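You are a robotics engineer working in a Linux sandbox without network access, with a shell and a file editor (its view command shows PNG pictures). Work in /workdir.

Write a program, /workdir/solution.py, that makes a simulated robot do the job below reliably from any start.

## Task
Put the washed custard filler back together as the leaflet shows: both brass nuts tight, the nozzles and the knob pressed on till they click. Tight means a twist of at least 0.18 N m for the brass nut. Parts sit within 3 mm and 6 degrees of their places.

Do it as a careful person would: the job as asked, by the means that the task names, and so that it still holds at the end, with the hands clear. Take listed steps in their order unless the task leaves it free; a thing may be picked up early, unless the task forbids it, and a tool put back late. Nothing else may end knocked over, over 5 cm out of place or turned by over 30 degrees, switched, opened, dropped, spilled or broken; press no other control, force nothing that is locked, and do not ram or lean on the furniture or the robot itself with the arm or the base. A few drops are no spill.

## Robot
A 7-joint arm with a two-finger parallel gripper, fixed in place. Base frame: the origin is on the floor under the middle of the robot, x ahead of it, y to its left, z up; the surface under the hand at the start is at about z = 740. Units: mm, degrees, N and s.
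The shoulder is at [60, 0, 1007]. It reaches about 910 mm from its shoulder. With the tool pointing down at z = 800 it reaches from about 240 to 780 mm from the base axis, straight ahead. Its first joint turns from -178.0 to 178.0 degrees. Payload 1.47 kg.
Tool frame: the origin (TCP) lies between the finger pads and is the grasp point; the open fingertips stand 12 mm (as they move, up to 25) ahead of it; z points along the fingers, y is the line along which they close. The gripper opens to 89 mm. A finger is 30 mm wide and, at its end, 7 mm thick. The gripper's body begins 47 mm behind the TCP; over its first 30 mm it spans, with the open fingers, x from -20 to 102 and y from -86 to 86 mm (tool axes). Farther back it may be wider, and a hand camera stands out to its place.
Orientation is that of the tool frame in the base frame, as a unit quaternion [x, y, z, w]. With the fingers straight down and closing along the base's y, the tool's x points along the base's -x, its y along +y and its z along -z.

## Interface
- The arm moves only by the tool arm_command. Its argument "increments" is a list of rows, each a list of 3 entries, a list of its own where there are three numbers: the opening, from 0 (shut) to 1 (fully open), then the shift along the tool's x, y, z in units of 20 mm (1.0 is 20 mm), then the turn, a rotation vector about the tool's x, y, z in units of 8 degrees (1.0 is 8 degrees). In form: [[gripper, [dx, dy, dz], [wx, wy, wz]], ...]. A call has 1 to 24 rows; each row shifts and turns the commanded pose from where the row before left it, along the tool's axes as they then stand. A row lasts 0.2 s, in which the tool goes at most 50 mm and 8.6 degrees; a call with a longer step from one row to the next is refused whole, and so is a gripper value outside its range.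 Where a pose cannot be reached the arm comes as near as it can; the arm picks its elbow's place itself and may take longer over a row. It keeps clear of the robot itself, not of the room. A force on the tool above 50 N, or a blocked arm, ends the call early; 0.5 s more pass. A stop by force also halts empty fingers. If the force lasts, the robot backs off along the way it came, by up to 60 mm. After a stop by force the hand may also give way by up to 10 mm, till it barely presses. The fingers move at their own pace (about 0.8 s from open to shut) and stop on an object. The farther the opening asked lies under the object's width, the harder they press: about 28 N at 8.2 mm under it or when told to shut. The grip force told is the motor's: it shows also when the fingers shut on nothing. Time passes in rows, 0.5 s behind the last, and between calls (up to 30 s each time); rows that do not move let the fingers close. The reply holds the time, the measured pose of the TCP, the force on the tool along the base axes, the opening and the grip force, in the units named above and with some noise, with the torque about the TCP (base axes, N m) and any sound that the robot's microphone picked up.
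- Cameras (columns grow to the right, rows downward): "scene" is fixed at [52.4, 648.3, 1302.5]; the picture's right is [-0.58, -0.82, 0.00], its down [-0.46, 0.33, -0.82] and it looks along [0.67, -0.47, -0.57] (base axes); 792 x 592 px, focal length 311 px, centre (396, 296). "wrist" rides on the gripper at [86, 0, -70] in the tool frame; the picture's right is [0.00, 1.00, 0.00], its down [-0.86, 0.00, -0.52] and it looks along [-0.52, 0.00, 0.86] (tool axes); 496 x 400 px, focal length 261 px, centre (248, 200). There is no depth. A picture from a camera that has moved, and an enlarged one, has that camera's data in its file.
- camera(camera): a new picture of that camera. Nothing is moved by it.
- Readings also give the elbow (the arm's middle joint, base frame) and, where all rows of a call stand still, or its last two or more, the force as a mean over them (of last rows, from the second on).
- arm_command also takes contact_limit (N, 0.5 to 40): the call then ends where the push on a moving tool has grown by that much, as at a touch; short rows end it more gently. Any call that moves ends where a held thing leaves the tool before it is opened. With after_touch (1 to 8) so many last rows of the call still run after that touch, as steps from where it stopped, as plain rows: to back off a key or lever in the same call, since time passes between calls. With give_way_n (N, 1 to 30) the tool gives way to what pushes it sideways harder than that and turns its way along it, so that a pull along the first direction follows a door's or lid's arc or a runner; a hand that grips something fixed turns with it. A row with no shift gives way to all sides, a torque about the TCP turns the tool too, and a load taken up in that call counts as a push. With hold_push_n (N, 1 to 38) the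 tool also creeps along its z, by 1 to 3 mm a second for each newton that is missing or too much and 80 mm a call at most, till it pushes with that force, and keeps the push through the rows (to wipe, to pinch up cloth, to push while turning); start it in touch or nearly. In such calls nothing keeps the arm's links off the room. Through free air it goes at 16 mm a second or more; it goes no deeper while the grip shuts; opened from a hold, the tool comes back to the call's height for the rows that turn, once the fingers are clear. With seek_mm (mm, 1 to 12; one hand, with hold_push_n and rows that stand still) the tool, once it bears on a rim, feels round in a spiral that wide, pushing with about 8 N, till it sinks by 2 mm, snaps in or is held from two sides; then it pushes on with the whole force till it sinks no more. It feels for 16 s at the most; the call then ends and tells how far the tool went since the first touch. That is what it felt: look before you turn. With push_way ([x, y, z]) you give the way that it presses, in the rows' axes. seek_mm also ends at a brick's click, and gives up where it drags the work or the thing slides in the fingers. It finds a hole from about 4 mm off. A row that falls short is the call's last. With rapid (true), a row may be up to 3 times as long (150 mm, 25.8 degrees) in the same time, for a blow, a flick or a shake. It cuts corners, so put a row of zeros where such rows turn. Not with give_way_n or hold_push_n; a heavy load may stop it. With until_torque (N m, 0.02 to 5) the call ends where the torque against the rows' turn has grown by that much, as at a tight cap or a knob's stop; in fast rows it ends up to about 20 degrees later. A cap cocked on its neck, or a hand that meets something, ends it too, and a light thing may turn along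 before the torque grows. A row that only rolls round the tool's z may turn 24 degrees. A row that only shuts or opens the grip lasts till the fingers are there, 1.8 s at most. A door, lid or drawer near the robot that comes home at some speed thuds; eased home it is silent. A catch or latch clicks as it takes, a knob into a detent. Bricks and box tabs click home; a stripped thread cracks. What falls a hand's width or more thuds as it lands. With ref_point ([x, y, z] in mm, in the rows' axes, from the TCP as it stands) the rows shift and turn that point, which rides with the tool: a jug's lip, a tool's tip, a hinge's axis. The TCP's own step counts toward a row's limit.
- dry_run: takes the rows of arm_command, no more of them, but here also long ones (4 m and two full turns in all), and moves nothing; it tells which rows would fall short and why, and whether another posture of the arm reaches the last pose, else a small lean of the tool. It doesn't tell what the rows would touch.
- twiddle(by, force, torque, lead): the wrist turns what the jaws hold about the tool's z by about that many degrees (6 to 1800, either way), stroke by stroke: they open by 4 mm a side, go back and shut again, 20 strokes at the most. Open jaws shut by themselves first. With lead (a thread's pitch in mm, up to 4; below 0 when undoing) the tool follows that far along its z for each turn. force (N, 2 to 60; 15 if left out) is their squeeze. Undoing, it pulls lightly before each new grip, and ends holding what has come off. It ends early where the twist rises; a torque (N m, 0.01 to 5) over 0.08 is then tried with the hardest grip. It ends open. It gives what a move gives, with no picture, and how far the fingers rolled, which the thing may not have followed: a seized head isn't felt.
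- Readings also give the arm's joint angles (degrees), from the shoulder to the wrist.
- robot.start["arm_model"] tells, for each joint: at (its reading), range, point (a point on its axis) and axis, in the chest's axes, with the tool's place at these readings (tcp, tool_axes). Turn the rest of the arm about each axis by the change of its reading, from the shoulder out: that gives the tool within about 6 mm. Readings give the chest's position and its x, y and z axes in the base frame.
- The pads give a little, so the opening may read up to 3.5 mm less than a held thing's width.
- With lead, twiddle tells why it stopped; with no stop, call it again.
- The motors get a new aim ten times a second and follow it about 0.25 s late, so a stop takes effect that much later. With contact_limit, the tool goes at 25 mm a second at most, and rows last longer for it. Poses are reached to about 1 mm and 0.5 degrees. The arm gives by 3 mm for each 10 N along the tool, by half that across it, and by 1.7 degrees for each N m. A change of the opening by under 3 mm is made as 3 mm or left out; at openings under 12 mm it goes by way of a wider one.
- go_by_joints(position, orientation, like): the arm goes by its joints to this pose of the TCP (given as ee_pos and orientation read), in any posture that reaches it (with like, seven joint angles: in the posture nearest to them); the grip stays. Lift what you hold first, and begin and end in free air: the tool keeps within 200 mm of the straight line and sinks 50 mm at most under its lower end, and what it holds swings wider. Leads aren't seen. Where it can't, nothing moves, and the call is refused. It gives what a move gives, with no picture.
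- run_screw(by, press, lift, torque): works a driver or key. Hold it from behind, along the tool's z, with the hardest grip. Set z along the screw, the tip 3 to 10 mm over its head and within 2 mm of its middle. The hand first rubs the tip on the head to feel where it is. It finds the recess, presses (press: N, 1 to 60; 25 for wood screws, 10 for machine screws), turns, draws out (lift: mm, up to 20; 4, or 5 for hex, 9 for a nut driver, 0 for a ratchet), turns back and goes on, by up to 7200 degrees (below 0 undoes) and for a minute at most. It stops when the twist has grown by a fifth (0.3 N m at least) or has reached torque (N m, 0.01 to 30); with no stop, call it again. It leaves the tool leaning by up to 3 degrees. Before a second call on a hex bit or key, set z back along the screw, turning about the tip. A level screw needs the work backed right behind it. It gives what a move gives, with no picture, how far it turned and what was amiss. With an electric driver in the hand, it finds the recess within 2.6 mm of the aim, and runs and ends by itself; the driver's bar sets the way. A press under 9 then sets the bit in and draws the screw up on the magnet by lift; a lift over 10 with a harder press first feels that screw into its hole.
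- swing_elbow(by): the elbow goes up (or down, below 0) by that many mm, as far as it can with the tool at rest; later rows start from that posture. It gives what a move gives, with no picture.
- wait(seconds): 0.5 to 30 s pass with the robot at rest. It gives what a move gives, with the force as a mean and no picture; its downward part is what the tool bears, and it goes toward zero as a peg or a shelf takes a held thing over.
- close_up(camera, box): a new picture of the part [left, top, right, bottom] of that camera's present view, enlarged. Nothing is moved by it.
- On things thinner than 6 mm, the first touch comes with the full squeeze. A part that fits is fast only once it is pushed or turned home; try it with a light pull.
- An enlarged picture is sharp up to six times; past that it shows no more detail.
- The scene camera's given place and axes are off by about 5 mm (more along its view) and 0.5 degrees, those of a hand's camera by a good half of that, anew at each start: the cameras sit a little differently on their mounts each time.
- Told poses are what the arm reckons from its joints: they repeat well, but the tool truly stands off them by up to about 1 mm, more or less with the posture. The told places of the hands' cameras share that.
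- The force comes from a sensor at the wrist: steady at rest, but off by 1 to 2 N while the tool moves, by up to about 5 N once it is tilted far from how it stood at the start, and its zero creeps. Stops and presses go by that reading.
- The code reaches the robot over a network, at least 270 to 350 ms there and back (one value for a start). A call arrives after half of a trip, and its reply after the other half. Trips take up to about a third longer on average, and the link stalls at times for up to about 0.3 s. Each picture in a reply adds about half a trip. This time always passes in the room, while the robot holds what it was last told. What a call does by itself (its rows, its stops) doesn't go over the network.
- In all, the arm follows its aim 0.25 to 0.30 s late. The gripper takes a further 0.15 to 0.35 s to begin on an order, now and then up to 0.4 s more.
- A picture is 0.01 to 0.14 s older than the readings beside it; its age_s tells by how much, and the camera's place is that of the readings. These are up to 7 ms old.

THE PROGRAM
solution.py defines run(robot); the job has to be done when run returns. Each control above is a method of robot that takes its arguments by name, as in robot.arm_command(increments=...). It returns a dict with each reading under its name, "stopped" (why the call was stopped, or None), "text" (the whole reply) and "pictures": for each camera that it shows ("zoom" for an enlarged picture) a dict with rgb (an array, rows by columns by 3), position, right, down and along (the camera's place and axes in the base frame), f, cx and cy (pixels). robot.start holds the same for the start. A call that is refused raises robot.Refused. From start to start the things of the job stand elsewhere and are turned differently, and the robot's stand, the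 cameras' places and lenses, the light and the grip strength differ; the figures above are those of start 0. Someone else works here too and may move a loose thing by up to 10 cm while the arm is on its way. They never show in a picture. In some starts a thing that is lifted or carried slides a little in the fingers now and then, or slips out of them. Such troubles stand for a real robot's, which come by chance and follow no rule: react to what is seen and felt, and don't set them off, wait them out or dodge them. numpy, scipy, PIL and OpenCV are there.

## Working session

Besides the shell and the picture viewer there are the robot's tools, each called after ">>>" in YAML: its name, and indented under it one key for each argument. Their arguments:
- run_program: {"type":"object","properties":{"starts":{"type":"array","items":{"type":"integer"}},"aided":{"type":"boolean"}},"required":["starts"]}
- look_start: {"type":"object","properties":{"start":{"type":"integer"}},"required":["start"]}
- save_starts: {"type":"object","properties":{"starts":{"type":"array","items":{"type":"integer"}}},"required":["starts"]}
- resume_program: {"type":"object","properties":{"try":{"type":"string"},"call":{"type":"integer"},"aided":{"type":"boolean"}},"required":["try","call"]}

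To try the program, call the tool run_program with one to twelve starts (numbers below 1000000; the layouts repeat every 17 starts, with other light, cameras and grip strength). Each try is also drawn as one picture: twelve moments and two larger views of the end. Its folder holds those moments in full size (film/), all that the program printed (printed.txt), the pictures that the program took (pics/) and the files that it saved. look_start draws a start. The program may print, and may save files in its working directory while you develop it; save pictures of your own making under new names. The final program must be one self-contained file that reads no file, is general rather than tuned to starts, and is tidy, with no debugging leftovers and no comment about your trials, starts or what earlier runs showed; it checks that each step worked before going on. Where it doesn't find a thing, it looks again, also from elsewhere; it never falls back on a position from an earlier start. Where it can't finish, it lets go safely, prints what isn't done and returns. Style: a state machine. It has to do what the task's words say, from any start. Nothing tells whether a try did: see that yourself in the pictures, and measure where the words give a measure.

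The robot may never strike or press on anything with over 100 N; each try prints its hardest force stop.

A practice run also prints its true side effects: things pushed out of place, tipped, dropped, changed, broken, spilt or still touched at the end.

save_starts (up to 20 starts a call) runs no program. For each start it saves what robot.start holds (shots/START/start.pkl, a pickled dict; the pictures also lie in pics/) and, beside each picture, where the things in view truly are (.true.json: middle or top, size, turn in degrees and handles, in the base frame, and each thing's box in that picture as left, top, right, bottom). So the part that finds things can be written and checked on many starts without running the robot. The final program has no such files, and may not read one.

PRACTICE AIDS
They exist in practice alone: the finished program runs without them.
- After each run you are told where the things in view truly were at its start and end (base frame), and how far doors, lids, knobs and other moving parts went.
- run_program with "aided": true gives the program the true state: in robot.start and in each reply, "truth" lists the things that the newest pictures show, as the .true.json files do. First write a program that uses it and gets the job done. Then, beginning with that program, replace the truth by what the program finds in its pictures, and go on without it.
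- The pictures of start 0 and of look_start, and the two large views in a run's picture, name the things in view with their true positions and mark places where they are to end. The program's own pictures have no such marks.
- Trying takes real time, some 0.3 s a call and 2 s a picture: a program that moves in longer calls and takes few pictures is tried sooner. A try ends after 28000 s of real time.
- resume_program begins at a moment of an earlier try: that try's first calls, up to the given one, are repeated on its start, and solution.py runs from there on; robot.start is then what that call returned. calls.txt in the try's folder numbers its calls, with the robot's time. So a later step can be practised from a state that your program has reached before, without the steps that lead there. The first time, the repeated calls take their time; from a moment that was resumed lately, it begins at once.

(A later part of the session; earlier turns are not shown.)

```bash
cd /workdir && python3 dev/sheet.py 039 222:452,9 223:551,-30 224:500,307 225:467,340 226:409,368 227:469,273 && cp /tmp/a.png /tmp/a3.png; cmp solution.py dev/solution_038.py && echo same; grep -nE "^(import|from) " solution.py; grep -niE "pickle|truth|DEV|debug|imwrite|np\.load|sleep" solution.py | head; grep -n "#" solution.py | cut -c1-140; cat runs/03[89]_start*/printed.txt | sort | uniq -c
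```

```text
same
6:import contextlib
7:import copy
8:import functools
10:import cv2
11:import numpy as np
12:from scipy.spatial import cKDTree
13:from scipy.spatial.transform import Rotation
23:# ---------------------------------------------------------------- poses (4 x 4, mm and degrees)
108:# ---------------------------------------------------------------- solid models
288:# ---------------------------------------------------------------- the hand
391:# ---------------------------------------------------------------- the things on the table
551:# How a part may lodge if it slips over its seat: a thin plate on edge at the studs, the follower aslant in the hopper.
558:# ---------------------------------------------------------------- pictures and model fitting
754:# ---------------------------------------------------------------- finding things
1016:# ---------------------------------------------------------------- what is known of the room
1247:# ---------------------------------------------------------------- the arm
1368:# ---------------------------------------------------------------- planning
1626:# ---------------------------------------------------------------- the state machine
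1669:    # ------------------------------------------------------------ what the states share
1862:    # ------------------------------------------------------------ states: getting to know the table
1917:    # ------------------------------------------------------------ states: one step of the leaflet
2091:    # ------------------------------------------------------------ states: when something went wrong
     12 The custard filler is assembled.
      1 drip tray, pick: it is not where it was
      1 follower plate, pick: it is not where it was
      1 hopper lid, approach: it is not where it was
      1 hopper, carry: stopped in row 12: the held thing left the tool; the commanded pose is now the measured one
      1 hopper, insert: it does not go onto its seat
      1 pump cover, carry: stopped in row 6: the held thing left the tool; the commanded pose is now the measured one
      1 wear plate, carry: stopped in row 10: the held thing left the tool; the commanded pose is now the measured one
      1 wear plate, carry: stopped in row 6: the held thing left the tool; the commanded pose is now the measured one
```

View /tmp/a3.png

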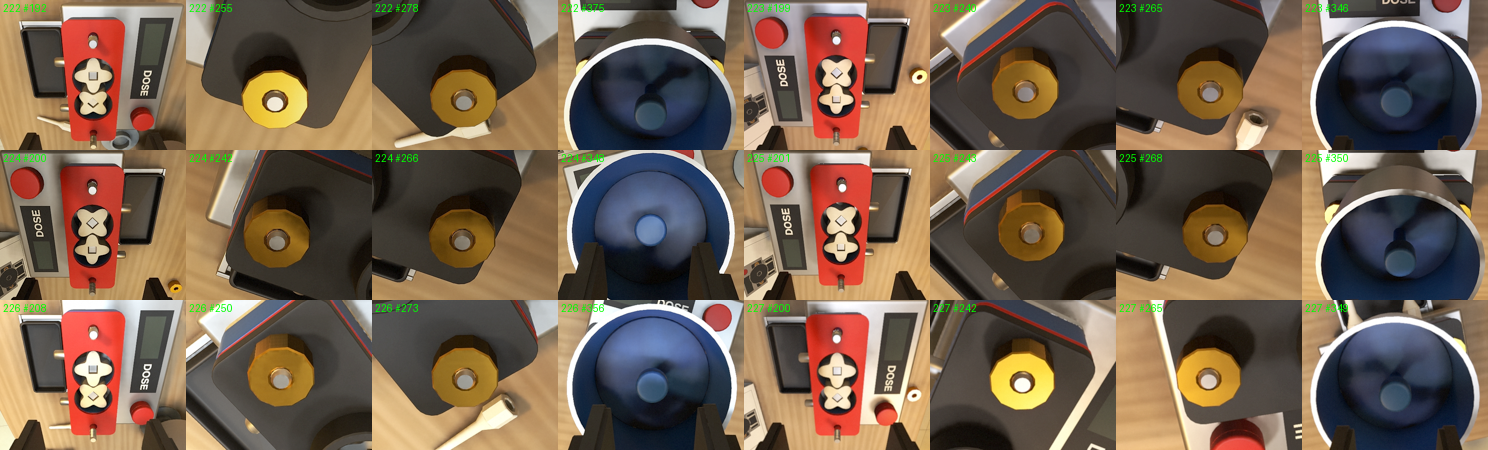

